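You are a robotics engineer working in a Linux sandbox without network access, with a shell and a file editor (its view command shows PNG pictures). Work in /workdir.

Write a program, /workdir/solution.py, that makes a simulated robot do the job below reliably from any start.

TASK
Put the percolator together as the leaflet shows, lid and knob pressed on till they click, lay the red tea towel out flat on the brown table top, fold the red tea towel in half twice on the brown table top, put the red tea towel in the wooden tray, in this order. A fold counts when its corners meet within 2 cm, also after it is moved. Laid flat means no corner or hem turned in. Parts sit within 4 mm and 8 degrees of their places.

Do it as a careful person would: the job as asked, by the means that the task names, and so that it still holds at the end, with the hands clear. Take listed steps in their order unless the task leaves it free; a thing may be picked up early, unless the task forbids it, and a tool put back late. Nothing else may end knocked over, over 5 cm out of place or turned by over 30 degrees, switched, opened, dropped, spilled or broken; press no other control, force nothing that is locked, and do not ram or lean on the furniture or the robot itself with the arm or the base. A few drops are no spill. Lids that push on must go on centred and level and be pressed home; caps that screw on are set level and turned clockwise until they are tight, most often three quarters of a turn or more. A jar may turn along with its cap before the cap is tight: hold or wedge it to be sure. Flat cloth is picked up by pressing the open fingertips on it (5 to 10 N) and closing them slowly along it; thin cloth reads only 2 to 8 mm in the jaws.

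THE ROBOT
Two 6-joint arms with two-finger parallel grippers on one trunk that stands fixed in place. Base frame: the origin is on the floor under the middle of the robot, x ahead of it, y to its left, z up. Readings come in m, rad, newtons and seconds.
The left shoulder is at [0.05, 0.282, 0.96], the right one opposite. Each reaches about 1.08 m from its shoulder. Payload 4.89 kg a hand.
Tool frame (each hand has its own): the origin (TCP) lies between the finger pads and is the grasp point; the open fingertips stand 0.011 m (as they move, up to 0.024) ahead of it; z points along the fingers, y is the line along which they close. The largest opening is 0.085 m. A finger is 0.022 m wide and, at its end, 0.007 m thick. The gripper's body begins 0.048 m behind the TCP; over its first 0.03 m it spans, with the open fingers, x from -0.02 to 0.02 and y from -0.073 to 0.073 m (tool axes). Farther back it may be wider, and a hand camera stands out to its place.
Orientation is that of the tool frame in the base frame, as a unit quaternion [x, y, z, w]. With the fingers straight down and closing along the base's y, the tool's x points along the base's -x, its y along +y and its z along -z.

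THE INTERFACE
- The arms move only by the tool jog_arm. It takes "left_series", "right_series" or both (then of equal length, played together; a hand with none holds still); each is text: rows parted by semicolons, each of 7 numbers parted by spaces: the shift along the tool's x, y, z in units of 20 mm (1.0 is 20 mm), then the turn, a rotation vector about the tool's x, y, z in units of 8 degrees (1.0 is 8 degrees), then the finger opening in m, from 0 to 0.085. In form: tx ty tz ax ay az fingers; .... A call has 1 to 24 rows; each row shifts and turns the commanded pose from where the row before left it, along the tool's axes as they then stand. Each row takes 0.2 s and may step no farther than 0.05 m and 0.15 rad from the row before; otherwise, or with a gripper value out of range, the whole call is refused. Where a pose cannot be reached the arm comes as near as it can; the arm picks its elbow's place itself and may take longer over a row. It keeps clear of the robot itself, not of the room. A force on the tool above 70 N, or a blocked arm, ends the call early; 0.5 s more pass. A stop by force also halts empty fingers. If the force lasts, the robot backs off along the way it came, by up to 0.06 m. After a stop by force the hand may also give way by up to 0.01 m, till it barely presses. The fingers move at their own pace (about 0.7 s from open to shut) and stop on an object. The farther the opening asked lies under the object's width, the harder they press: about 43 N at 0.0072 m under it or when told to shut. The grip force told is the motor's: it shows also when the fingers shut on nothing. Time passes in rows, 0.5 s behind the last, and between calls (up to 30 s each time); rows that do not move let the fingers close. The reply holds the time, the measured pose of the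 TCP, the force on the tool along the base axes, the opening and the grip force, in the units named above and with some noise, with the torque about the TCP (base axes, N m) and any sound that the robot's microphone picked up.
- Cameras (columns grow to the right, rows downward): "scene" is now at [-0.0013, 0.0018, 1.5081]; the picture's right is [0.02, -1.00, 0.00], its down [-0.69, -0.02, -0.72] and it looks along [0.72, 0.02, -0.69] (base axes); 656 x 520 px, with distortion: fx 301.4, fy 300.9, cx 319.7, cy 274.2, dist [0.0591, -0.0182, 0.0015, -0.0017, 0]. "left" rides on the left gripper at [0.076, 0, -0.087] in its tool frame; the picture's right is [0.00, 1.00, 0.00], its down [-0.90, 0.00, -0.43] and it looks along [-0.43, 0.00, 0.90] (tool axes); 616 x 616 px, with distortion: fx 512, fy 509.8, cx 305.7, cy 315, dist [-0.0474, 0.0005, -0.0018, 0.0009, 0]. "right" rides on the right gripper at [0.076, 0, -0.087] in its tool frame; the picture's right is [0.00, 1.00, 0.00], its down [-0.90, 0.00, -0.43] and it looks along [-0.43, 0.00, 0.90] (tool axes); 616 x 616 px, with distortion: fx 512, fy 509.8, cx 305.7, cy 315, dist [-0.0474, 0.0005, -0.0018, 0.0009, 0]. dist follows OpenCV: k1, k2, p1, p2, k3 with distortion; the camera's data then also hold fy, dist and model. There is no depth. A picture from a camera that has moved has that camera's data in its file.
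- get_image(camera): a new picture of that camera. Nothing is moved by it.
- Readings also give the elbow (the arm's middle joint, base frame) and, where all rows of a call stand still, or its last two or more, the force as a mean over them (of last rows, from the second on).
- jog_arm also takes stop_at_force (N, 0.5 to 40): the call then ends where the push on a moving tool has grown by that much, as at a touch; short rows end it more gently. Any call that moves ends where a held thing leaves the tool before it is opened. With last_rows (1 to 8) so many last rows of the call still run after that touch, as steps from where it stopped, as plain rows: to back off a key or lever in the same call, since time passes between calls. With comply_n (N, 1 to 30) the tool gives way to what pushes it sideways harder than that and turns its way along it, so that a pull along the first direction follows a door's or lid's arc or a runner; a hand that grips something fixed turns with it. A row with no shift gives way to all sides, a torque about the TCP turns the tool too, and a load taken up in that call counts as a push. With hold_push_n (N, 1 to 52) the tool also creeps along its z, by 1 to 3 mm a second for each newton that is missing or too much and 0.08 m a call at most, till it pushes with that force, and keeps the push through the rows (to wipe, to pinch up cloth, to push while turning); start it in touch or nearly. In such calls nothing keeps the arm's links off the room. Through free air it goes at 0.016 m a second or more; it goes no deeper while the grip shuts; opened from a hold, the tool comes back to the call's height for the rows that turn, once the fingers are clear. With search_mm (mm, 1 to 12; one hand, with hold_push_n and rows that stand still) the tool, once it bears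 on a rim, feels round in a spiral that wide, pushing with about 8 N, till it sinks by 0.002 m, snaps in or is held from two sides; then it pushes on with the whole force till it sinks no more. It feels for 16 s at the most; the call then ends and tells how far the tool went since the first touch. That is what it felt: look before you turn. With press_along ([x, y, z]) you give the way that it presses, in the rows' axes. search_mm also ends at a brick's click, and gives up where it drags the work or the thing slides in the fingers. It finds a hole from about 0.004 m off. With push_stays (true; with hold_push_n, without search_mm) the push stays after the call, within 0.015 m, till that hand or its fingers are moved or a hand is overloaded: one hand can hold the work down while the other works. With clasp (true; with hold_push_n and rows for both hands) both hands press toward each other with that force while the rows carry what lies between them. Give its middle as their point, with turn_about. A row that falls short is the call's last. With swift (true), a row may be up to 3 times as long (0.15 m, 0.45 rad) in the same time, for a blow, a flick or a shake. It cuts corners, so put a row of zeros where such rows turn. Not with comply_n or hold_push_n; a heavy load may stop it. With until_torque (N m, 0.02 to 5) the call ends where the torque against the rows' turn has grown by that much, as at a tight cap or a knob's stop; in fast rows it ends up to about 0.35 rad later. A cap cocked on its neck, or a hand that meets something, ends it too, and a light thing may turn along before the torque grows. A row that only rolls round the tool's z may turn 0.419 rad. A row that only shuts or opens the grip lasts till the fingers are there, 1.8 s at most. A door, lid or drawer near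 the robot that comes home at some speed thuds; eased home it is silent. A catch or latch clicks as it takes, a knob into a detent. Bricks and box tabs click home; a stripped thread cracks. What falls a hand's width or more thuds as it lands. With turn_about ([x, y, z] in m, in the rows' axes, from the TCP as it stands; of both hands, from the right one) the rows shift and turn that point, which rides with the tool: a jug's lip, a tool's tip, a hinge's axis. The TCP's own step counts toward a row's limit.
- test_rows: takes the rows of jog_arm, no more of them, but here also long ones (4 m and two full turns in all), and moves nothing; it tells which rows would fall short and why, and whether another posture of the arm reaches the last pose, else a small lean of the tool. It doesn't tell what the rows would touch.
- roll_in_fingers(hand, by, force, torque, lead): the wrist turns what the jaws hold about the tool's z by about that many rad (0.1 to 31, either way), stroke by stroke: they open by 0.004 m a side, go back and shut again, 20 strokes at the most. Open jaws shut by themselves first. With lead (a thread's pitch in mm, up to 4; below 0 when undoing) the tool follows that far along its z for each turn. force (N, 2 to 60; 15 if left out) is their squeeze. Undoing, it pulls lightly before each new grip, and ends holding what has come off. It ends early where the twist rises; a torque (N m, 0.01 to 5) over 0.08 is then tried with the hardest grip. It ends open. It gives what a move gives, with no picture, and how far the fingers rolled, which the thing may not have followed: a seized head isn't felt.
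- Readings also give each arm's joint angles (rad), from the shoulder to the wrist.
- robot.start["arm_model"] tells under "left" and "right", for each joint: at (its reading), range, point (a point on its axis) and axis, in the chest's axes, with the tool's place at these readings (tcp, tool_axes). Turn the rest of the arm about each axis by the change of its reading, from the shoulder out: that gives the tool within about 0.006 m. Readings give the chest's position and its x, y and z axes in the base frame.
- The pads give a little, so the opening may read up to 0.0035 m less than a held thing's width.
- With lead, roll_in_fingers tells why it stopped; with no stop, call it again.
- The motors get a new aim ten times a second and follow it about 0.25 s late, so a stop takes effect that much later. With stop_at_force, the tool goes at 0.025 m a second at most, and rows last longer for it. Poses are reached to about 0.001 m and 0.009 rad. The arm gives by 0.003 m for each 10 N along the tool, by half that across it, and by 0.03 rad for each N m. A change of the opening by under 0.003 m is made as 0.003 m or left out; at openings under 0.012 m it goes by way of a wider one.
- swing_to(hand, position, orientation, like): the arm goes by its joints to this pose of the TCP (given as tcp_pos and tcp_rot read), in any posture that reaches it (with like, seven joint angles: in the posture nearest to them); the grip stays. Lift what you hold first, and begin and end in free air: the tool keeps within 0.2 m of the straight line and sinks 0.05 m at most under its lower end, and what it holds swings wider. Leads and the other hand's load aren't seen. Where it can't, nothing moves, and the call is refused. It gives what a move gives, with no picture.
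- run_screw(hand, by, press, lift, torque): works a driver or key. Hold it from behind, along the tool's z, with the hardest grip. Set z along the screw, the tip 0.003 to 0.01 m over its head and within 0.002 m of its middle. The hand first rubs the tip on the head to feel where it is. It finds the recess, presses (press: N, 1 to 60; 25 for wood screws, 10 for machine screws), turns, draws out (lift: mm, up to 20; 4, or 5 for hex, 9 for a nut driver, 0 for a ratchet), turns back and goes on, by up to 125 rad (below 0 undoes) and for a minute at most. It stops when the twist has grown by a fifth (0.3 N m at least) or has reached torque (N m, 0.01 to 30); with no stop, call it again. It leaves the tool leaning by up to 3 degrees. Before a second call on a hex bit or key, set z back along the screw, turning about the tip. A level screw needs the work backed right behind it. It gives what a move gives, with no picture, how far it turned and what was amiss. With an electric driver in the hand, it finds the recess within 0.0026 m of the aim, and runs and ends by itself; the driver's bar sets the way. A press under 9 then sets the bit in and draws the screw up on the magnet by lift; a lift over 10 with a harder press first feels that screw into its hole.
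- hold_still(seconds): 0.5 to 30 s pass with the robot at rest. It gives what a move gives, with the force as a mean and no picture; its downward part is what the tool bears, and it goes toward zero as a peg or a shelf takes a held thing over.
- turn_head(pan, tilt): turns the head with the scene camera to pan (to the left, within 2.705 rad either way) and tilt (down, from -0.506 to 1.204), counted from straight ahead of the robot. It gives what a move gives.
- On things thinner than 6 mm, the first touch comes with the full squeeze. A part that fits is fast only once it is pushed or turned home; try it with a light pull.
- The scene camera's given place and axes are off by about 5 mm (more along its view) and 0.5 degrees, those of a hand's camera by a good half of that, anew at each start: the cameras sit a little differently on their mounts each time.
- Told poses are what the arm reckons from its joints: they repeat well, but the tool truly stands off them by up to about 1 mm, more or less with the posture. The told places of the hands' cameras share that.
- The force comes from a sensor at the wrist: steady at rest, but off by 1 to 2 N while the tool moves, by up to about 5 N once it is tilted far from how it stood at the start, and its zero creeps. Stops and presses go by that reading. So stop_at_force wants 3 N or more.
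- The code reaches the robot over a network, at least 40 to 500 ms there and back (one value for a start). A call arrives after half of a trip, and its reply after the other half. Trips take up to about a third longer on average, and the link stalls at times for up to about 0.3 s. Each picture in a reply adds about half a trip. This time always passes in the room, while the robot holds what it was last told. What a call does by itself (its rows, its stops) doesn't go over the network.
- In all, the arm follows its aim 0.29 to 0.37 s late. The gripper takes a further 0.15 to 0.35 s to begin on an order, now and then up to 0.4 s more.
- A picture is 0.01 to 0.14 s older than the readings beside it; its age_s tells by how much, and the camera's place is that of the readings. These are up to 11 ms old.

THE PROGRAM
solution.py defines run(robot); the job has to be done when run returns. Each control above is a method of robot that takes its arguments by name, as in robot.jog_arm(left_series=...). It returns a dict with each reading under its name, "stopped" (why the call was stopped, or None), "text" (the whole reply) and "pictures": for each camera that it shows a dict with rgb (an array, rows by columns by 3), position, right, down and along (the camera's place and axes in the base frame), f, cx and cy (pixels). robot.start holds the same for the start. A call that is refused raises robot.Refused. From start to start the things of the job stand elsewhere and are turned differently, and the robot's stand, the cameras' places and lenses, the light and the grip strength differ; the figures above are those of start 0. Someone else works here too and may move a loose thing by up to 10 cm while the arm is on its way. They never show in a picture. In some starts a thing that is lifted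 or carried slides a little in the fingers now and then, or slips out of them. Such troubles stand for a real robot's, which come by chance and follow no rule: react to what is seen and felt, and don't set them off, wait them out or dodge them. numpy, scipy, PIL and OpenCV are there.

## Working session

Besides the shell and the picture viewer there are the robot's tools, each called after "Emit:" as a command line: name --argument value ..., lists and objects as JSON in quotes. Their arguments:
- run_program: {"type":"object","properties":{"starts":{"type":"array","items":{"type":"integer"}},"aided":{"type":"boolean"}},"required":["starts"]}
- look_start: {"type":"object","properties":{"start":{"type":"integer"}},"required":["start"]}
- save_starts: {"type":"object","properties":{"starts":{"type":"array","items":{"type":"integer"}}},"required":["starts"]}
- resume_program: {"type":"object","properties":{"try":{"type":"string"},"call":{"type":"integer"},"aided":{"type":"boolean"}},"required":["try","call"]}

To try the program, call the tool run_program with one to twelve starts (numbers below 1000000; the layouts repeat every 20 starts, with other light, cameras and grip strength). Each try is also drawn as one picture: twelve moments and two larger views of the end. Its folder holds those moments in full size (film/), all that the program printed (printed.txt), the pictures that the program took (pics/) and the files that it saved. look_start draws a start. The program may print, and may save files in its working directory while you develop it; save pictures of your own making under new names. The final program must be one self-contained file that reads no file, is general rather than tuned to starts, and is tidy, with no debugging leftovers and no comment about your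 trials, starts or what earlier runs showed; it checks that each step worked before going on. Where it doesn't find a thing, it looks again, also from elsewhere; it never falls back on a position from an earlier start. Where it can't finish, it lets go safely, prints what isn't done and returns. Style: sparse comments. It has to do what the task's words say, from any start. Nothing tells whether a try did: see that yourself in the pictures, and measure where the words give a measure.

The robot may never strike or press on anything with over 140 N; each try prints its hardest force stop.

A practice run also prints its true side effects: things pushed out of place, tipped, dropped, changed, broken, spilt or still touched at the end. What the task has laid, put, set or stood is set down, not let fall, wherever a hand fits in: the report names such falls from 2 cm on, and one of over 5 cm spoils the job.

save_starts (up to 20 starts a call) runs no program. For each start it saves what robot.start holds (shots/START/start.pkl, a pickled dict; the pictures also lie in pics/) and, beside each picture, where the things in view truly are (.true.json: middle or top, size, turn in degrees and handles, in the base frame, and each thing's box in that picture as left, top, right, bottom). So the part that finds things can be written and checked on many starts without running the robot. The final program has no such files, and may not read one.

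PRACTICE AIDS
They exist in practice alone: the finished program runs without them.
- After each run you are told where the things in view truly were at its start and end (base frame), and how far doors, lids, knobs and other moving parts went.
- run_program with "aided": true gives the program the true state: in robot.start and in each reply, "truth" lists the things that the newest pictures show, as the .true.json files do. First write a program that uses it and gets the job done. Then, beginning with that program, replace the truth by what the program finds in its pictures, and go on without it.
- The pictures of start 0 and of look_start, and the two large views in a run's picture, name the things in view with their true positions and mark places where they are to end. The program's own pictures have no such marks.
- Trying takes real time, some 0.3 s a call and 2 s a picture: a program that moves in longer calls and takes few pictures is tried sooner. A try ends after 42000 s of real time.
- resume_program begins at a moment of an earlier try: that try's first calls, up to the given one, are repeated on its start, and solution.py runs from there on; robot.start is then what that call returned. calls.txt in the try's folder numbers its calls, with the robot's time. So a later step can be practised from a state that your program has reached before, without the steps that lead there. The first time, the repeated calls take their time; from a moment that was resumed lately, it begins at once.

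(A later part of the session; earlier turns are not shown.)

```bash
cd /workdir && cat src/h_job.py
```

```text
# Spreading, folding and putting away the towel

AWAY, BACK, LEFT, RIGHT = X[:2], -X[:2], Y[:2], -Y[:2]
OVERHANG = 0.032


def sidelong(tips, yaw, roll=0.0):
    """The pose with the shut fingertips there, pointing ahead, one over the other unless they are rolled to the right."""
    R = tool(yaw, 76, 90 - roll)
    return tips - R[:, 2] * tip_ahead(0), R


class Towel(ClothHands):
    def __init__(self, rig, posts):
        super().__init__(rig, posts)
        self.hem_side, self.doubted, self.depth = {}, [], 0

    def at_corner(self, hand, tip, other):
        """A pinch across that hem of the corner which runs most nearly toward the other place."""
        for hem in sorted(tip.edges, key=lambda edge: edge @ (tip.at - other)):
            inward = left_of(hem) * np.sign(left_of(hem) @ (tip.edges[0] + tip.edges[1]))
            along = 0.02 + 0.04 / np.tan(np.radians(np.clip(tip.angle, 45, 90)))
            pinch = self.aim(hand, tip.at + along * hem + (INSET + SPAN) * inward, SPAN / 2 * inward, (-hem, hem))
            if pinch:
                self.hem_side[hand] = np.sign(pinch.R[:2, 0] @ hem)
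                return pinch

    def worth(self, tip):
        return tip.score - 0.5 * sum(norm(tip.at - place) < 0.06 for place in self.doubted)

    def take(self, pinches, sight):
        if not self.pinch(pinches, sight, 10):
            self.doubted += [p.spot - 2 * p.sweep for hand, p in pinches.items() if hand not in self.holders]
            self.let_go([hand for hand in pinches if len(pinches) == 2 or hand not in self.holders])
            raise Again("the pinch took nothing")

    def trail(self):
        """Hangs the towel from one hand and draws it down to that hand's side, so that the farthest corner trails."""
        hand = self.holders[0]
        lo, hi = self.room(0.85)
        first, last = (max(lo, -0.25), min(hi - 0.01, 0.2))[::hand.side]
        self.fly({})
        rise, top = (hand.leaning(at(xy, height), tool()) for xy, height in (((0.78, (hand.pos[1] + first) / 2), 0.34), ((0.76, first), 0.49)))
        self.carry({hand: [hand.leaning(hand.pos + UP * 0.06, hand.R), rise, top]})
        self.rig.wait()
        SCENE("hung", [hand])
        self.carry({hand: [hand.leaning(at((0.765, first + 0.12 * (last - first)), 0.42), tool()),
                           (at((0.75, last - 0.04 * hand.side), 0.08), tool()), (at((0.745, last), 0.045),)]}, speed=0.15)
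        self.centre, self.doubted = np.array([0.77, (first + last) / 2]), []

    def drag(self, sight):
        """Takes the heap where it lies thick and hangs it out."""
        depth = cv2.distanceTransform(sight.mask.astype(np.uint8), cv2.DIST_L2, 3)
        spots = on_plan(np.argwhere(depth > min(0.6 * depth.max(), 28))[::60, ::-1])
        for spot in sorted(spots, key=lambda p: 0.2 * sum(norm(p - q) < 0.04 for q in self.doubted) - norm(p - sight.centre)):
            for hand in sorted(self.hands, key=lambda h: -h.side * spot[1]):
                p = self.aim(hand, spot, np.zeros(2), [-toward(hand.bearing(spot))], 0.06)
                if p:
                    self.doubted.append(spot)
                    self.fly({hand: (on_tips(spot, p.R, 0.07, p.span), p.R, p.span)})
                    hand.feel(on_tips(spot, p.R, 0, p.span), force=6)
                    hand.grip(0)
                    SHOT("heap", [hand])
                    if hand.width > 0.0006:
                        self.holders = [hand]
                        self.trail()
                    return self.let_go([hand])
        raise Trouble("the towel is out of reach")

    def hang_wide(self, x, way, run, height, lean):
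        """Hangs the towel taut between the hands; gives the ends and the tools' axes for its lay, and its span."""
        lo, hi = self.room()
        middle, gap = min(max(0, lo + 0.2), hi - 0.2), min(norm(self.rig.left.pos - self.rig.right.pos) - 0.01, 0.32)
        upright = {hand: facing((0, -hand.side * self.hem_side[hand])) for hand in self.hands}
        self.hang({hand: np.array([x, middle + hand.side * gap / 2]) for hand in self.hands}, upright, way, run, height, lean)
        gap = self.stretch()
        self.centre = np.array([0.77, middle])
        return {hand: np.array([x, middle + hand.side * min(gap, 0.4) / 2]) for hand in self.hands}, upright, gap

    def lay_away(self):
        """Draws the towel up over the table's edge, so that its free corners come to lie flat and near."""
        left, right = self.hands
        ends, upright, gap = self.hang_wide(0.895, AWAY, 0.335, 0.29, 0)
        if gap < 0.25:
            self.let_go(self.holders[:1])
            return self.trail()
        for hand, end in ends.items():
            R = trailing(upright[hand], AWAY, -20)
            while abs(end[1]) > 0.1 and clearance(on_tips(end, R, 0.02), R, 0.035, self.obstacles()) < 0.012:
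                end[1] -= 0.005 * hand.side
        self.sweep(ends, upright, AWAY, [(0.325, 0.12, 10), (0.25, 0.055, 10), (0.045, 0.04, 0), (0, 0.02, -20)])
        mask, redness = cloth_mask(*plan_of(self.rig.scene()))
        covered = mask[on_plan_box((0.69, ends[right][1] + 0.01), (0.83, ends[left][1] - 0.01))].mean()
        upper = on_plan_box((0.75, ends[right][1] + 0.07), (0.88, ends[left][1] - 0.07))
        weave = weave_of(slope_of(redness)[upper][cv2.erode(mask.astype(np.uint8), disk(4))[upper] > 0])
        log("covered", round(covered, 2), np.round(weave, 2), TRUTH("red tea towel"))
        self.doubted = [end + AWAY * 0.02 for end in ends.values()]
        # Held by a diagonal, it lies double: the hand that stays is the one to which the upper layer's long hem runs.
        self.let_go(self.hands if gap < 0.395 and covered > 0.78 else [left if weave.imag < 0 else right], AWAY)

    def lay_flat(self):
        ends, upright, _ = self.hang_wide(0.7, BACK, 0.24, 0.26, 30)
        self.sweep(ends, upright, BACK, [(0.22, 0.225, 30), (0.03, 0.045, 0), (0, 0.028, -20)])
        self.sweep(ends, upright, BACK, [(0, 0.004, -20)], 0.05)
        self.stroke_off(ends, upright, BACK)
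        self.doubted = [end + BACK * 0.045 for end in ends.values()]

    def take_hem(self, sight):
        """Takes a towel that lies mostly open by the better of its long hems, and lays it anew; False if it can't."""
        tips = four_corners(sight)
        if not tips:
            return False
        near, far = tips[:2], tips[2:]
        if sight.mask.sum() * 1e-6 > 0.93 * LENGTH * WIDTH:
            self.doubted = []
        clean = min(map(self.worth, near)) > -0.15 and norm(near[0].at - near[1].at) > LENGTH - 0.045
        for pair in [near] if clean else sorted((near, far), key=lambda pair: -min(map(self.worth, pair))):
            pinches = {hand: self.at_corner(hand, tip, other.at) for hand, tip, other in zip(self.hands, pair, pair[::-1])}
            if all(pinches.values()):
                log("== hem", pair is near, clean, [(t.at, round(t.score, 2)) for t in tips])
                self.take(pinches, sight)
                self.lay_flat() if clean else self.lay_away()
                return True
        return False

    def take_first(self, sight):
        for tip in sorted(sight.tips, key=self.worth, reverse=True):
            for hand in sorted(self.hands, key=lambda h: -h.side * tip.at[1]):
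                pinch = self.worth(tip) > -0.1 and self.at_corner(hand, tip, tip.at - Y[:2] * hand.side)
                if pinch:
                    log("== first", tip.at)
                    self.take({hand: pinch}, sight)
                    self.trail()
                    return True
        return False

    def take_second(self, sight):
        """Takes a corner with the free hand, if it can the one at the other end of the long hem."""
        hand, held = self.free[0], self.holders[0].pos[:2]
        blunt = blunt_tip(sight, LEFT * hand.side + BACK * 1.6 * (held[0] > 0.82))
        tips = [tip for tip in sight.tips + [blunt] if (tip.at - held)[1] * hand.side > 0.2]
        farthest = norm(points_of(sight.mask) - held).max()

        def worth(tip):
            return self.worth(tip) + 0.4 * (0.28 < norm(tip.at - held) < farthest - 0.025) - 0.6 * (norm(tip.at - held) < 0.27)

        for tip in sorted(tips, key=worth, reverse=True):
            pinch = worth(tip) > -0.6 and self.at_corner(hand, tip, held)
            if pinch:
                log("== second", tip.at, round(tip.score, 2), round(norm(tip.at - held), 3), round(farthest, 3))
                self.take({hand: pinch}, sight)
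                self.lay_away()
                return True
        return False

    def recover(self):
        """Brings the towel down if a hand holds it in the air."""
        if len(self.holders) == 2:
            self.let_go(self.holders[:1])
        if self.holders and self.holders[0].pos[2] > TABLE + 0.07:
            self.trail()

    def spread(self):
        """Takes the towel by one corner after another till it lies flat; gives what shows of it then."""
        for _ in range(16):
            try:
                self.recover()
                sight = self.survey()
                if self.holders:
                    if not self.take_second(sight):
                        self.let_go(self.holders)
                elif lies_flat(sight):
                    return sight
                elif not (self.take_hem(sight) or self.take_first(sight)):
                    self.drag(sight)
            except Again as why:
                log("AGAIN", why)
        raise Trouble("the towel does not lie flat")

    def pinch_up(self, pinches, sight):
        if not all(pinches.values()):
            raise Again("the towel is out of reach")
        for push in (7, 10, 10):
            if self.pinch({hand: p for hand, p in pinches.items() if hand not in self.holders}, sight, push):
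                return
        raise Again("the pinch took nothing")

    def fold_across(self, sight):
        """Lifts the towel by the middles of its long hems and draws the hanging halves up over the table's edge."""
        near, far = midline(sight.mask)
        line, drop = unit(far - near), LENGTH / 2 - SPAN / 2
        self.pinch_up({hand: self.aim(hand, spot, np.zeros(2), [-line], leans=leans) for hand, spot, leans
                       in zip(self.hands, (near + 0.026 * line, far - 0.026 * line), ([25], [0, 10, 20, 25]))}, sight)
        ridge = np.array([FRONT + 0.025 + drop, min(-0.03, self.room(0.9)[1] - 0.17)])
        ends = {hand: ridge + hand.side * LEFT * (norm(far - near) / 2 - 0.026) for hand in self.hands}
        upright = {hand: turn(UP, -90 - heading(line)) @ hand.R for hand in self.hands}
        self.hang(ends, upright, AWAY, drop + 0.067, drop + 0.035, 15)
        self.sweep(ends, upright, AWAY, [(drop + 0.06, 0.08, 25), (drop - 0.02, 0.035, 25), (0.05, 0.018, 15), (0, 0.008, 10)], 0.1)
        self.let_go(self.hands, AWAY, 0.024)
        self.centre = ridge - AWAY * drop / 2

    def stroke(self, hand, first, last, span, push, **options):
        """Leads the fingertips, pressed on the cloth, from one place and pose to another."""
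        (start, R0), (end, R1) = first, last
        spin = Rot.from_matrix(R1 @ R0.T).as_rotvec()
        shares = np.r_[[0] * 5, np.linspace(0, 1, 4 + int(norm(end - start) / 0.007)), 1]
        axes = Rot.from_rotvec(np.outer(shares, spin)).as_matrix() @ R0
        rows = [(on_tips(start + (end - start) * s, R, 0.007, span), R, span) for s, R in zip(shares, axes)]
        self.rig.play({hand: rows}, hold_push_n=push, **options)
        SHOT("stroked", [hand])

    def check_fold(self, sight, length, width):
        if not is_folded(sight, length, width):
            raise Again("the fold is not true")
        self.depth = norm(np.subtract(*midline(sight.mask)))
        return sight

    def tug(self, sight, goal, tolerance=0.006):
        """Draws the folded towel along till it lies square with its hems at this x; gives what shows of it then."""
        hand = self.rig.left
        for _ in range(4):
            near, crease = midline(sight.mask)
            line = unit(crease - near)
            hems = crease - self.depth * line
            log("edge?", hems, heading(line))
            if abs(hems[0] - goal) < tolerance and abs(heading(line)) < 500 * tolerance:
                return sight
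            ahead = max(0.052, FRONT + 0.02 - hems[0]) if goal < hems[0] else self.depth - 0.04
            first, last = hems + ahead * line, np.array([goal + ahead - 0.002 * (goal < hems[0]), np.clip(hems[1], -0.12, 0.02)])
            try:
                self.come_down({hand: Pinch(first, np.zeros(2), facing(-line), 0.075, 0)}, sight)
                self.stroke(hand, (first, facing(-line)), (last, facing(BACK)), 0.075, 4)
                hand.shift(UP * 0.05, speed=0.08)
                self.centre = sight.centre + last - first
            except Again as why:
                log("AGAIN", why)
            sight = self.survey()
        raise Again("the towel does not come along")

    def take_hems(self, y, yaw):
        """Takes all the layers by their faces where they stand out over the table's edge; the lower finger rises along its front."""
        hand = self.rig.left
        pos, R = sidelong(at((FRONT - 0.004, y), 0.004), yaw)
        rows = [(pos + 0.9 * X * (tip_ahead(0) - tip_ahead(w) + 0.12 * w) - UP * 0.07 * w, R, w) for w in np.linspace(OPEN, 0, 10)]
        self.fly({hand: (pos + [-0.04, 0, 0.06], R, OPEN)})
        hand.move((rows[0][0] - X * 0.055,), speed=0.1)
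        hand.feel(rows[0][0])
        SHOT("round", [hand])
        self.rig.play({hand: rows})
        hand.grip(0)
        SHOT("gripped", [hand])
        self.holders = [hand]
        if hand.width < 0.001:
            raise Again("the hems were missed")

    def fold_lengthwise(self, sight):
        """Takes the left end of the doubled towel by its corners and by its crease, and turns it over onto the right end."""
        (left, right), (near, crease) = self.hands, midline(sight.mask)
        line = unit(crease - near)
        side, front, far = left_of(line), near + line * (FRONT - 0.004 - near[0]), crease - 0.011 * line
        (front, reach), (far, wide) = span_at(sight.mask, front, line, 0.035), span_at(sight.mask, far, line, -0.015)
        reach, wide = reach - 0.017, wide - 0.041
        log("ends", front, reach, far, wide, heading(line))
        self.take_hems((front + side * reach)[1], heading(line))
        self.pinch_up({right: self.aim(right, far + side * wide, -side * 0.018, [-line], 0.036, leans=[0])}, sight)
        front = (left.pos + left.R[:, 2] * tip_ahead(0))[:2] - side * reach
        routes, upright = {hand: [] for hand in self.hands}, facing(-line)
        for angle in range(15, 181, 15):
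            across, up = toward(angle)
            height, R = 0.7 * reach * up + 0.005 + 0.007 * angle / 180, trailing(upright, -side, 40 * angle / 180)
            slack = (1 - across) / 2
            routes[left].append(sidelong(at(front + side * reach * across + line * 0.009 * slack, height), heading(line), angle))
            routes[right].append((on_tips(far + side * (wide * across + 0.03 * slack) + line * 0.005 * slack, R, height * (0.6 + 0.4 * wide / reach)), R))
        for part in (slice(6), slice(6, None)):
            if not self.carry({hand: route[part] for hand, route in routes.items()}, speed=0.08):
                raise Again("the way was blocked")
            SHOT("turned", self.hands)
        self.let_go([right], -side, 0.024)
        self.let_go([left], width=0.012)
        self.centre = (front + far - side * reach) / 2

    def stow(self, sight):
        """Takes the folded towel where its four corners meet, and lays it in the tray along its diagonal."""
        hand, hanging = self.rig.left, facing(toward(-60), -30)
        middle, half = span_at(sight.mask, midline(sight.mask)[0], AWAY, 0.02)
        self.take_hems(middle[1] - half + 0.022, 0)
        self.carry({hand: [(hand.pos + [0.005, 0, 0.04],), (hand.pos + [0.07, 0.035, 0.17], trailing(hanging, toward(210), 55)),
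                           (hand.pos + [0.12, 0.07, 0.25], trailing(hanging, toward(210), 35))]}, speed=0.1)
        for _ in range(2):
            along = self.tray.along * np.sign(self.tray.along[0])
            way = toward(heading(along) + 210)
            ends, upright = {hand: self.tray.centre - 0.07 * along - 0.043 * left_of(along)}, {hand: facing(left_of(way), -30)}
            self.hang(ends, upright, way, 0.19, 0.27, 35)
            tray = see_tray(self.rig.scene())
            if tray is None or norm(tray.centre - self.tray.centre) < 0.03:
                break
            self.tray = tray
        self.sweep(ends, upright, way, [(0.195, 0.22, 35), (0.11, 0.135, 35), (0.035, 0.05, 30), (0, 0.018, 30)], 0.08)
        self.let_go([hand], width=0.02)
        self.centre = self.tray.centre

    def is_stowed(self):
        sight = see_towel([self.find_tray()], 0.012)
        if sight is None:
            return False
        points = points_of(sight.mask) - self.tray.centre
        reach = np.abs(points @ np.array([self.tray.along, left_of(self.tray.along)]).T).max(0)
        log("stowed?", reach)
        return is_folded(sight, LENGTH / 2, WIDTH / 2) and (reach < np.array(TRAY) / 2).all()

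    def put_down(self):
        self.recover()
        self.let_go(self.holders)

    def run(self):
        for _ in range(4):
            try:
                self.put_down()
                self.find_tray()
                self.fold_across(self.spread())
                sight = self.check_fold(self.survey(), WIDTH, LENGTH / 2)
                self.fold_lengthwise(self.tug(sight, FRONT - OVERHANG))
                sight = self.check_fold(self.tug(self.survey(), FRONT + 0.03, 0.018), LENGTH / 2, WIDTH / 2)
                sight = self.tug(sight, FRONT - OVERHANG)
                self.find_tray()
                self.stow(sight)
                if self.is_stowed():
                    return
            except Again as why:
                log("AGAIN (whole)", why)
        raise Trouble("the towel does not lie folded in the tray")
```

```bash
cd /workdir && cat src/a_geo.py src/b_eye.py src/c_parts.py src/d_rig.py
```

```text
"""Puts the percolator together, then spreads the tea towel, folds it twice and lays it in the tray."""
from collections import namedtuple
from contextlib import suppress

import cv2
import numpy as np
from scipy import ndimage as ndi
from scipy.spatial.transform import Rotation as Rot

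TABLE, FRONT = 0.74, 0.6
X, Y, UP = np.eye(3)
DOWN = np.diag([-1.0, 1.0, -1.0])
OPEN = 0.085


class Trouble(Exception):
    pass


def norm(v):
    return np.linalg.norm(v, axis=-1)


def unit(v):
    v = np.asarray(v, float)
    return v / (norm(v)[..., None] + 1e-12)


def cross(a, b):
    return a[..., 0] * b[..., 1] - a[..., 1] * b[..., 0]


def left_of(v):
    return np.stack([-v[..., 1], v[..., 0]], -1)


def heading(v):
    return np.degrees(np.arctan2(v[1], v[0]))


def toward(degrees):
    a = np.radians(degrees)
    return np.stack([np.cos(a), np.sin(a)], -1)


def at(xy, height=0.0):
    return np.array([xy[0], xy[1], TABLE + height])


def turn(axis, degrees):
    return Rot.from_rotvec(np.radians(degrees) * unit(axis)).as_matrix()


def tool(yaw=0.0, lean=0.0, roll=0.0):
    """Fingers down, tipped by lean toward the heading yaw, and rolled about their own line."""
    return turn(UP, yaw) @ turn(Y, -lean) @ turn(UP, roll) @ DOWN


def tip_ahead(width):
    return np.sqrt(0.0575 ** 2 - (width / 2 - 0.0055) ** 2) - 0.033


def tip_drop(R, width):
    """How far the lowest point of the rounded fingertips lies under the TCP."""
    return -R[2, 2] * (tip_ahead(width) - 0.004) + 0.004 + 0.007 * abs(R[2, 0]) + (width / 2 + 0.006) * abs(R[2, 1])


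class Chain:
    """An arm's kinematics."""

    def __init__(self, model, chest):
        self.used = [i for i, a in enumerate(model["axis"]) if np.any(a)]
        self.zero, self.range, point, axis = (np.array(model[k], float)[self.used] for k in ("at", "range", "point", "axis"))
        self.point, self.axis = point + chest, unit(axis)
        self.tcp = np.array(model["tcp"]) + chest
        self.axes = Rot.from_matrix(np.array(model["tool_axes"]).T).as_matrix()

    def forward(self, q):
        R, t, points, axes = np.eye(3), np.zeros(3), [], []
        for T, p, a in zip(Rot.from_rotvec(self.axis * (q - self.zero)[:, None]).as_matrix(), self.point, self.axis):
            points.append(R @ p + t)
            axes.append(R @ a)
            t, R = t + R @ (p - T @ p), R @ T
        return R @ self.tcp + t, R @ self.axes, np.array(points), np.array(axes)

    def solve(self, pos, R, q):
        """Joint angles near q for the pose, or None where it is out of reach or close to a singular posture."""
        for _ in range(25):
            p0, R0, points, axes = self.forward(q)
            miss = np.r_[pos - p0, 0.3 * Rot.from_matrix(R @ R0.T).as_rotvec()]
            J = np.vstack([np.cross(axes, p0 - points).T, 0.3 * axes.T])
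            if norm(miss) < 5e-4:
                return q if abs(q[2]) > 0.3 and abs(np.sin(q[4])) > 0.3 else None
            step = np.linalg.solve(J.T @ J + 1e-4 * np.eye(len(q)), J.T @ miss)
            q = np.clip(q + step * min(1, 0.4 / np.abs(step).max()), self.range[:, 0] + 0.06, self.range[:, 1] - 0.06)
        return None


# Cameras

MOUNT_AT = np.array([0.0764, 0.0, -0.0868])
MOUNT = turn(Y, -25.48) @ turn(UP, 90)


def sample(image, uv):
    flat = uv.reshape(-1, 2).astype(np.float32)
    grid = np.pad(flat, ((0, -len(flat) % 512), (0, 0))).reshape(-1, 512, 2)
    out = cv2.remap(image, grid, None, cv2.INTER_LINEAR, borderMode=cv2.BORDER_REPLICATE)
    return out.reshape(-1, *image.shape[2:])[:len(flat)].reshape(*uv.shape[:-1], *image.shape[2:])


class View:
    def __init__(self, picture):
        self.rgb = np.ascontiguousarray(picture["rgb"])
        self.pos = np.array(picture["position"], float)
        self.R = Rot.from_matrix(np.array([picture[k] for k in ("right", "down", "along")], float).T).as_matrix()
        self.K = np.array([[picture["f"], 0, picture["cx"]], [0, picture.get("fy", picture["f"]), picture["cy"]], [0, 0, 1.0]])
        self.dist = np.array(picture.get("dist", np.zeros(5)), float)
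        self.tone = cv2.GaussianBlur(np.sqrt(self.rgb.astype(np.float32) + 4), (0, 0), 0.8)
        self.mask = np.pad(np.full(np.subtract(self.rgb.shape[:2], 6), 255, np.uint8), 3)

    def project(self, points):
        c = (np.asarray(points, float) - self.pos) @ self.R
        x, y = (np.clip(c[..., i] / np.maximum(c[..., 2], 1e-3), -1.7, 1.7) for i in (0, 1))
        k1, k2, p1, p2, k3 = self.dist
        r = x * x + y * y
        near = np.minimum(r, 2.5)
        gain = 1 + near * (k1 + near * (k2 + near * k3))
        u, v = x * gain + 2 * p1 * x * y + p2 * (r + 2 * x * x), y * gain + p1 * (r + 2 * y * y) + 2 * p2 * x * y
        return np.stack([self.K[0, 0] * u + self.K[0, 2], self.K[1, 1] * v + self.K[1, 2]], -1)

    def sees(self, uv):
        return sample(self.mask, uv) > 200

    def hide(self, points, margin=0):
        hull = cv2.convexHull(self.project(points).round().astype(np.int32))
        cv2.fillConvexPoly(self.mask, hull, 0)
        if margin:
            cv2.polylines(self.mask, [hull], True, 0, 2 * margin)

    def normals(self, points, tangents):
        uv = self.project(points)
        return uv, -left_of(unit(self.project(points + 1e-4 * tangents) - uv))

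    def steps(self, uv, normals, polarity, span=0.7):
        d = sample(self.tone, uv + normals * span) - sample(self.tone, uv - normals * span)
        return np.where(polarity == 0, np.sqrt((d * d).mean(-1)), np.maximum(0, polarity * d.mean(-1)))


def fit_edges(view, model, guess, spread, reaches=(5, 3, 1.5, 1.5)):
    """Moves a model's edges (points, tangents, polarities) onto the picture's; gives its parameters and the share found."""
    x, spread, share = np.array(guess, float), np.array(spread, float), 0.0
    for reach in reaches:
        points, tangents, polarity = model(x)
        uv, n = view.normals(points, tangents)
        off = np.arange(-reach - 0.5, reach + 0.51, 0.5)
        s = view.steps(uv[:, None] + off[:, None] * n[:, None], n[:, None], polarity[:, None])
        peak = (s[:, 1:-1] >= s[:, :-2]) & (s[:, 1:-1] > s[:, 2:])
        i, k = np.arange(len(s)), (peak * s[:, 1:-1] * np.exp(-0.5 * (off[1:-1] / reach) ** 2)).argmax(1) + 1
        before, top, after = s[i, k - 1], s[i, k], s[i, k + 1]
        seen = view.sees(uv)
        good = seen & peak[i, k - 1] & (top > 0.2)
        if good.sum() < 8:
            return x, 0.0
        aim = uv + (off[k] + 0.25 * good * (before - after) / np.minimum(before - 2 * top + after, -1e-6))[:, None] * n

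        def miss(y):
            return ((view.project(model(y)[0]) - aim) * n).sum(1)

        J = np.stack([(miss(x + e * 1e-3) - miss(x)) * 1e3 for e in np.diag(spread)], 1)
        for _ in range(6):
            r = miss(x)
            w = good * np.minimum(top, 0.8) / (1 + (r / (0.35 * reach)) ** 2) ** 2
            x = x - spread * np.linalg.solve(J.T @ (J * w[:, None]) + np.eye(len(x)), J.T @ (w * r) + (x - guess) / spread)
        share = (good & (np.abs(miss(x)) < 1.0)).sum() / max(seen.sum(), 0.4 * len(seen))
    return x, share


def pad_edges():
    """The edges of the open finger pads, in the tool frame."""
    face, joint, back, near, far, tip, heel, nose = 0.0425, 0.04397, 0.04909, 0.011, -0.01086, 0.01093, -0.0265, 0.00913
    lines = [((near, joint, -0.0245), (near, joint, 0.004), -1, 16), ((near, back, 0.004), (near, back, -0.0245), 0, 16),
             ((far, face, -0.0245), (far, face, 0.004), 1, 16), ((-0.005, face, tip), (0.005, face, tip), 1, 8),
             ((near, 0.048, heel), (near, 0.045, heel), -1, 8), ((0.01, 0.0435, nose), (0.01, 0.048, nose), 0, 8)]
    rows = [(*(p * [1, side, 1]), *(unit(np.subtract(b, a)) * [1, side, 1]), polarity * side)
            for side in (1, -1) for a, b, polarity, count in lines for p in np.linspace(a, b, count)]
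    return np.array(rows)[:, :3], np.array(rows)[:, 3:6], np.array(rows)[:, 6]


def camera_seat(picture):
    """Where the hand's camera truly sits on the tool, from where it sees the open pads; None if they don't show well."""
    view = View(picture)
    view.pos, view.R = MOUNT_AT, MOUNT
    points, tangents, polarity = pad_edges()
    grid = np.arange(-0.0108, 0.011, 0.0006)
    shifts = np.stack(np.meshgrid(grid, grid, grid[::2]), -1).reshape(-1, 3)
    _, n = view.normals(points, tangents)
    score = np.minimum(view.steps(view.project(points[::3] + shifts[:, None]), n[::3], polarity[::3], 2.0), 1.2).mean(1)
    x, share = fit_edges(view, lambda y: (Rot.from_rotvec(y[3:]).apply(points) + y[:3], tangents, polarity),
                         np.r_[shifts[score.argmax()], 0, -0.0032, 0], [0.01] * 3 + [0.005] * 3)
    back = turn(Y, -0.18) @ Rot.from_rotvec(-x[3:]).as_matrix()
    return (back @ (MOUNT_AT - x[:3]), back @ MOUNT) if share > 0.75 else None


def box(xs, ys, zs):
    return np.array([(x, y, z) for x in xs for y in ys for z in zs])


def hand_view(picture, seat, width):
    view = View(picture)
    view.tool_R = view.R @ MOUNT.T
    view.tool_pos = view.pos - view.tool_R @ MOUNT_AT
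    view.pos, view.R = view.tool_pos + view.tool_R @ seat[0], view.tool_R @ seat[1]
    y, tip = width / 2, tip_ahead(width)
    pad = box((-0.011, 0.011), (y, y + 0.0066), (tip - 0.002, tip - 0.038))
    link = np.vstack([box((-0.007, 0.007), (y + 0.006, y + 0.013), [tip - 0.007]),
                      box((-0.013, 0.013), (y + 0.002, y + 0.016), (tip - 0.036, tip - 0.07))])
    knuckle = np.vstack([box((-0.014, 0.014), (y + 0.01, y + 0.033), [tip - 0.045]), box((-0.014, 0.014), (y + 0.01, 0.07), [-0.058])])
    for side in (1, -1):
        for piece in (pad, link, knuckle):
            view.hide(view.tool_pos + (piece * [1, side, 1]) @ view.tool_R.T, 4)
    return view


def chroma(rgb, blur=1.0):
    x = np.log(cv2.GaussianBlur(rgb.astype(np.float32), (0, 0), blur) + 4)
    return x[..., 0] - x[..., 1], x[..., 1] - x[..., 2], x.mean(2)


# The percolator's parts as the cameras see them

# rings: (radius, height, polarity, whole); walls: (radius, height) at both ends; paint: (radius, height) of a plain ring
Shape = namedtuple("Shape", "name colour radius top rings walls paint")
POT = Shape("pot", "blue", 0.05, 0.125, [(0.043, 0.125, 0, True), (0.0398, 0.125, -1, True), (0.05, 0.0, 0, False)],
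            [(0.0497, 0.005, 0.0433, 0.12)], (0.036, 0.118))
STEM = Shape("pump stem", "grey", 0.025, 0.116, [(0.025, 0.0035, 1, True), (0.01, 0.061, 0, True), (0.0038, 0.1152, 0, True)],
             [(0.004, 0.072, 0.004, 0.112)], (0.017, 0.004))
BASKET = Shape("basket", "grey", 0.029, 0.038, [(0.029, 0.038, 1, True), (0.0263, 0.038, -1, True), (0.007, 0.037, 1, True),
                                                (0.0044, 0.037, -1, True), (0.029, 0.0, 0, False)], [], (0.02, 0.03))
DISC = Shape("spreader disc", "grey", 0.03, 0.014, [(0.0297, 0.0033, 1, True), (0.008, 0.014, 0, True), (0.0044, 0.014, -1, True)],
             [], (0.026, 0.003))
LID = Shape("lid", "blue", 0.045, 0.029, [(0.0445, 0.0094, 0, True), (0.009, 0.029, 0, True)], [], (0.033, 0.013))
KNOB = Shape("knob", "green", 0.015, 0.026, [(0.015, 0.023, 1, True), (0.015, 0.0, 0, False)], [(0.015, 0.003, 0.015, 0.02)],
             (0.008, 0.024))
PARTS = [STEM, BASKET, DISC, LID, KNOB]
Pose = namedtuple("Pose", "foot axis share")


def edges_of(shape, foot, axis, eye, density=1.0):
    """The edges of a round thing that show from the eye; foot may be an array of places."""
    foot = np.asarray(foot, float)[..., None, :]
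    u = unit(eye - foot - ((eye - foot) @ axis)[..., None] * axis)
    v = np.cross(axis, u)
    points, tangents, polarity = [], [], []
    for radius, height, sign, whole in shape.rings:
        count = int(density * (12 + 1100 * radius))
        a = (np.linspace(0, 2 * np.pi, count, endpoint=False) if whole else np.linspace(-1.1, 1.1, count // 2))[:, None]
        points.append(foot + height * axis + radius * (np.cos(a) * u + np.sin(a) * v))
        tangents.append(np.cos(a) * v - np.sin(a) * u)
        polarity += [sign] * len(a)
    for r0, h0, r1, h1 in shape.walls:
        t = np.linspace(0, 1, int(8 * density))[:, None]
        radius, height = r0 + (r1 - r0) * t, h0 + (h1 - h0) * t
        slant = np.clip((r0 + (r1 - r0) / (h1 - h0) * ((eye - foot) @ axis - h0)) / ((eye - foot) * u).sum(-1), -0.9, 0.9)[..., None]
        for side in (1, -1):
            points.append(foot + height * axis + radius * (slant * u + side * np.sqrt(1 - slant ** 2) * v))
            tangents.append(np.broadcast_to(axis, points[-1].shape))
            polarity += [0] * len(t)
    return np.concatenate(points, -2), np.concatenate(tangents, -2), np.array(polarity)


def fit_shape(view, shape, foot, axis=UP, shift=0.004, lift=0.0006, tilt=1e-4, reaches=(5, 3, 1.5, 1.5)):
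    top = foot + shape.top * axis

    def pose(x):
        leaning = Rot.from_rotvec([x[3], x[4], 0]).apply(axis)
        return top + x[:3] - shape.top * leaning, leaning

    x, share = fit_edges(view, lambda y: edges_of(shape, *pose(y), view.pos), np.zeros(5), [shift, shift, lift, tilt, tilt], reaches)
    return Pose(*pose(x), share)


def edge_scores(view, shape, feet, axis=UP, span=1.5):
    points, tangents, polarity = edges_of(shape, feet, axis, view.pos, 0.5)
    uv, n = view.normals(points, tangents)
    seen = view.sees(uv)
    return (np.minimum(view.steps(uv, n, polarity, span), 1.0) * seen).sum(-1) / np.maximum(seen.sum(-1), 0.6 * seen.shape[-1])


def painted(view, colour):
    red, yellow, _ = chroma(view.rgb, 1.5)
    if colour == "blue":
        return (red + yellow < -0.25).astype(np.float32)
    pale = (np.abs(yellow) < 0.22) & (red > -0.3)
    return (pale & (red < (0.04 if colour == "green" else 0.22))).astype(np.float32)


def best_fit(view, shape, feet, gap, tries=3, span=1.5, axis=UP, **freedom):
    """Fits the shape from the most promising of these places."""
    best = Pose(np.zeros(3), UP, 0.0)
    scores = edge_scores(view, shape, feet, axis, span) if len(feet) else np.zeros(1)
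    for _ in range(tries):
        if scores.max() < 0.2:
            break
        foot = feet[scores.argmax()]
        best = max(best, fit_shape(view, shape, foot, axis, **freedom), key=lambda p: p.share)
        scores = scores * (norm(feet - foot) > gap)
    return best


def grid(xs, ys, zs, step):
    return np.stack(np.meshgrid(*(np.arange(lo, hi + 1e-6, step) for lo, hi in (xs, ys, zs))), -1).reshape(-1, 3)


def find_on_table(view, shape, xs, ys, height=0.0):
    step = np.clip(0.006 * (view.pos[2] - TABLE - height - shape.top), 0.001, 0.0025)
    feet = grid(xs, ys, [TABLE + height] * 2, step)
    uv = view.project(feet[:, None] + np.c_[shape.paint[0] * toward(np.arange(0, 360, 45)), np.full(8, shape.paint[1])])
    seen = view.sees(uv)
    feet = feet[(sample(painted(view, shape.colour), uv) * seen).sum(1) > np.maximum(0.7 * seen.sum(1), 2.5)]
    return best_fit(view, shape, feet, 0.005, 5)


# Moving the robot

def axes_of(angles):
    return Rot.from_rotvec(angles[:3], degrees=True).as_matrix() @ tool(angles[3])


class Rig:
    def __init__(self, robot):
        self.robot, self.reply, self.snaps = robot, robot.start, 0
        self.left, self.right = Hand(self, "left"), Hand(self, "right")

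    def play(self, paths, **options):
        """Sends rows of (place, axes, opening) for one hand or both; True if nothing stopped them."""
        last = {hand: (hand.pos, hand.R) for hand in paths}
        count = len(next(iter(paths.values())))
        size = int(np.ceil(count / np.ceil(count / 24)))
        for first in range(0, count, size):
            series = {}
            for hand, path in paths.items():
                rows = []
                for pos, R, hand.asked in path[first:first + size]:
                    pos0, R0 = last[hand]
                    spin = Rot.from_matrix(R0.T @ R).as_rotvec(degrees=True)
                    rows.append(" ".join("%.5f" % v for v in (*(R0.T @ (pos - pos0) / 0.02), *(spin / 8), hand.asked)))
                    last[hand] = pos, R
                series[hand.name + "_series"] = "; ".join(rows)
            self.reply = self.robot.jog_arm(**series, **options)
            self.snaps += "snap" in self.reply["text"]
            if self.reply["stopped"] or "out of reach" in self.reply["text"]:
                return False
        return True

    def glide(self, routes, speed=0.22, ease=0.4, **options):
        """Leads the hands together through their waypoints (place, axes, opening); what is None or left out stays."""
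        knots = {}
        for hand, route in routes.items():
            knots[hand] = [(hand.pos, hand.R, hand.asked)]
            for stop in route:
                knots[hand].append(tuple(old if new is None else new for old, new in zip(knots[hand][-1], (*stop, None, None))))
        poses = {hand: np.array([np.r_[pos, hand.angles(pos, R)] for pos, R, _ in k]) for hand, k in knots.items()}
        steps = np.diff(list(poses.values()), axis=1)
        legs = np.maximum(norm(steps[..., :3]) / speed, (norm(steps[..., 3:6]) + np.abs(steps[..., 6])) / 40).max(0) + 1e-3
        count = int(np.ceil((legs.sum() + ease) / 0.2))
        pace = np.minimum(1, np.minimum(np.arange(count) + 0.5, count - 0.5 - np.arange(count)) * 0.2 / max(ease, 1e-3))
        pace = pace if pace.sum() * 0.2 >= legs.sum() else np.ones(count)
        along = np.interp(np.cumsum(pace) / pace.sum() * legs.sum(), np.r_[0, np.cumsum(legs)], np.arange(len(legs) + 1))
        paths = {hand: [] for hand in routes}
        for hand, k in poses.items():
            for s in along:
                i = min(int(s), len(legs) - 1)
                x = k[i] + (k[i + 1] - k[i]) * (s - i)
                paths[hand].append((x[:3], axes_of(x[3:]), knots[hand][i + 1][2]))
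        return self.play(paths, **options)

    def wait(self, seconds=0.5):
        self.reply = self.robot.hold_still(seconds=seconds)

    def scene(self):
        return View(self.robot.get_image(camera="scene")["pictures"]["scene"])


class Hand:
    def __init__(self, rig, name):
        self.rig, self.name, self.asked = rig, name, OPEN
        self.side = 1 if name == "left" else -1
        self.chain = Chain(rig.reply["arm_model"][name], np.array(rig.reply["chest position"]))
        self.seat = camera_seat(rig.reply["pictures"][name])

    def reading(self, key):
        return np.array(self.rig.reply[self.name + "_" + key], float)

    pos = property(lambda self: self.reading("tcp_pos"))
    R = property(lambda self: Rot.from_quat(self.reading("tcp_rot")).as_matrix())
    width = property(lambda self: float(self.reading("width")))
    force = property(lambda self: self.reading("contact_force"))

    def look(self):
        picture = self.rig.robot.get_image(camera=self.name)["pictures"][self.name]
        if self.seat is None and self.width > OPEN - 0.001:
            self.seat = camera_seat(picture)
        return hand_view(picture, self.seat or (MOUNT_AT, MOUNT), self.width)

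    def bearing(self, xy):
        return heading(np.asarray(xy[:2]) - self.chain.point[0, :2])

    def angles(self, pos, R):
        """The axes as a tilt (rotation vector) after a yaw, in degrees; the yaw is counted the way the wrist gets there."""
        tilt = Rot.align_vectors([R[:, 2]], [-UP])[0]
        middle = self.bearing(pos) + 10 * self.side
        return np.r_[tilt.as_rotvec(degrees=True), middle + (heading(tilt.inv().apply(-R[:, 0])) - middle + 180) % 360 - 180]

    def reaches(self, *poses):
        q = self.reading("joint angles")[self.chain.used]
        for pos, R in poses:
            roll = self.side * (self.angles(pos, R)[3] - self.bearing(pos)) - 10
            q = self.chain.solve(pos, R, np.r_[q[:5], np.radians(roll)])
            if q is None or abs(roll) > 168:
                return False
        return True

    def leaning(self, pos, R):
        """The pose, with the fingers tipped away from the shoulder as far as the reach asks."""
        axis = np.r_[-left_of(toward(self.bearing(pos))), 0]
        tipped = [turn(axis, lean) @ R for lean in range(0, 50, 8)]
        return pos, next((T for T in tipped if self.reaches((pos, T))), tipped[-1])

    def move(self, *route, **options):
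        return self.rig.glide({self: route}, **options)

    def shift(self, by, **options):
        return self.move((self.pos + by,), **options)

    def settle(self, pos, R):
        self.move((pos, R), speed=0.12)
        if norm(self.pos - pos) > 0.0012:
            self.move((pos, R), speed=0.12, ease=0.2)

    def feel(self, pos, speed=0.025, force=4):
        """Goes straight toward pos; True if it got there without a touch."""
        return self.move((pos,), speed=speed, ease=0, stop_at_force=force)

    def bear(self, force):
        """Rises or sinks a little, till the wrist reads this upward force; True if it does."""
        for _ in range(3):
            extra = self.force[2] - force
            if abs(extra) < 1.2:
                break
            self.shift(UP * 0.00055 * extra, speed=0.03, ease=0.2)
        return abs(self.force[2] - force) < 1.5

    def grip(self, width):
        self.rig.play({self: [(self.pos, self.R, width)]})
        return self.width
```

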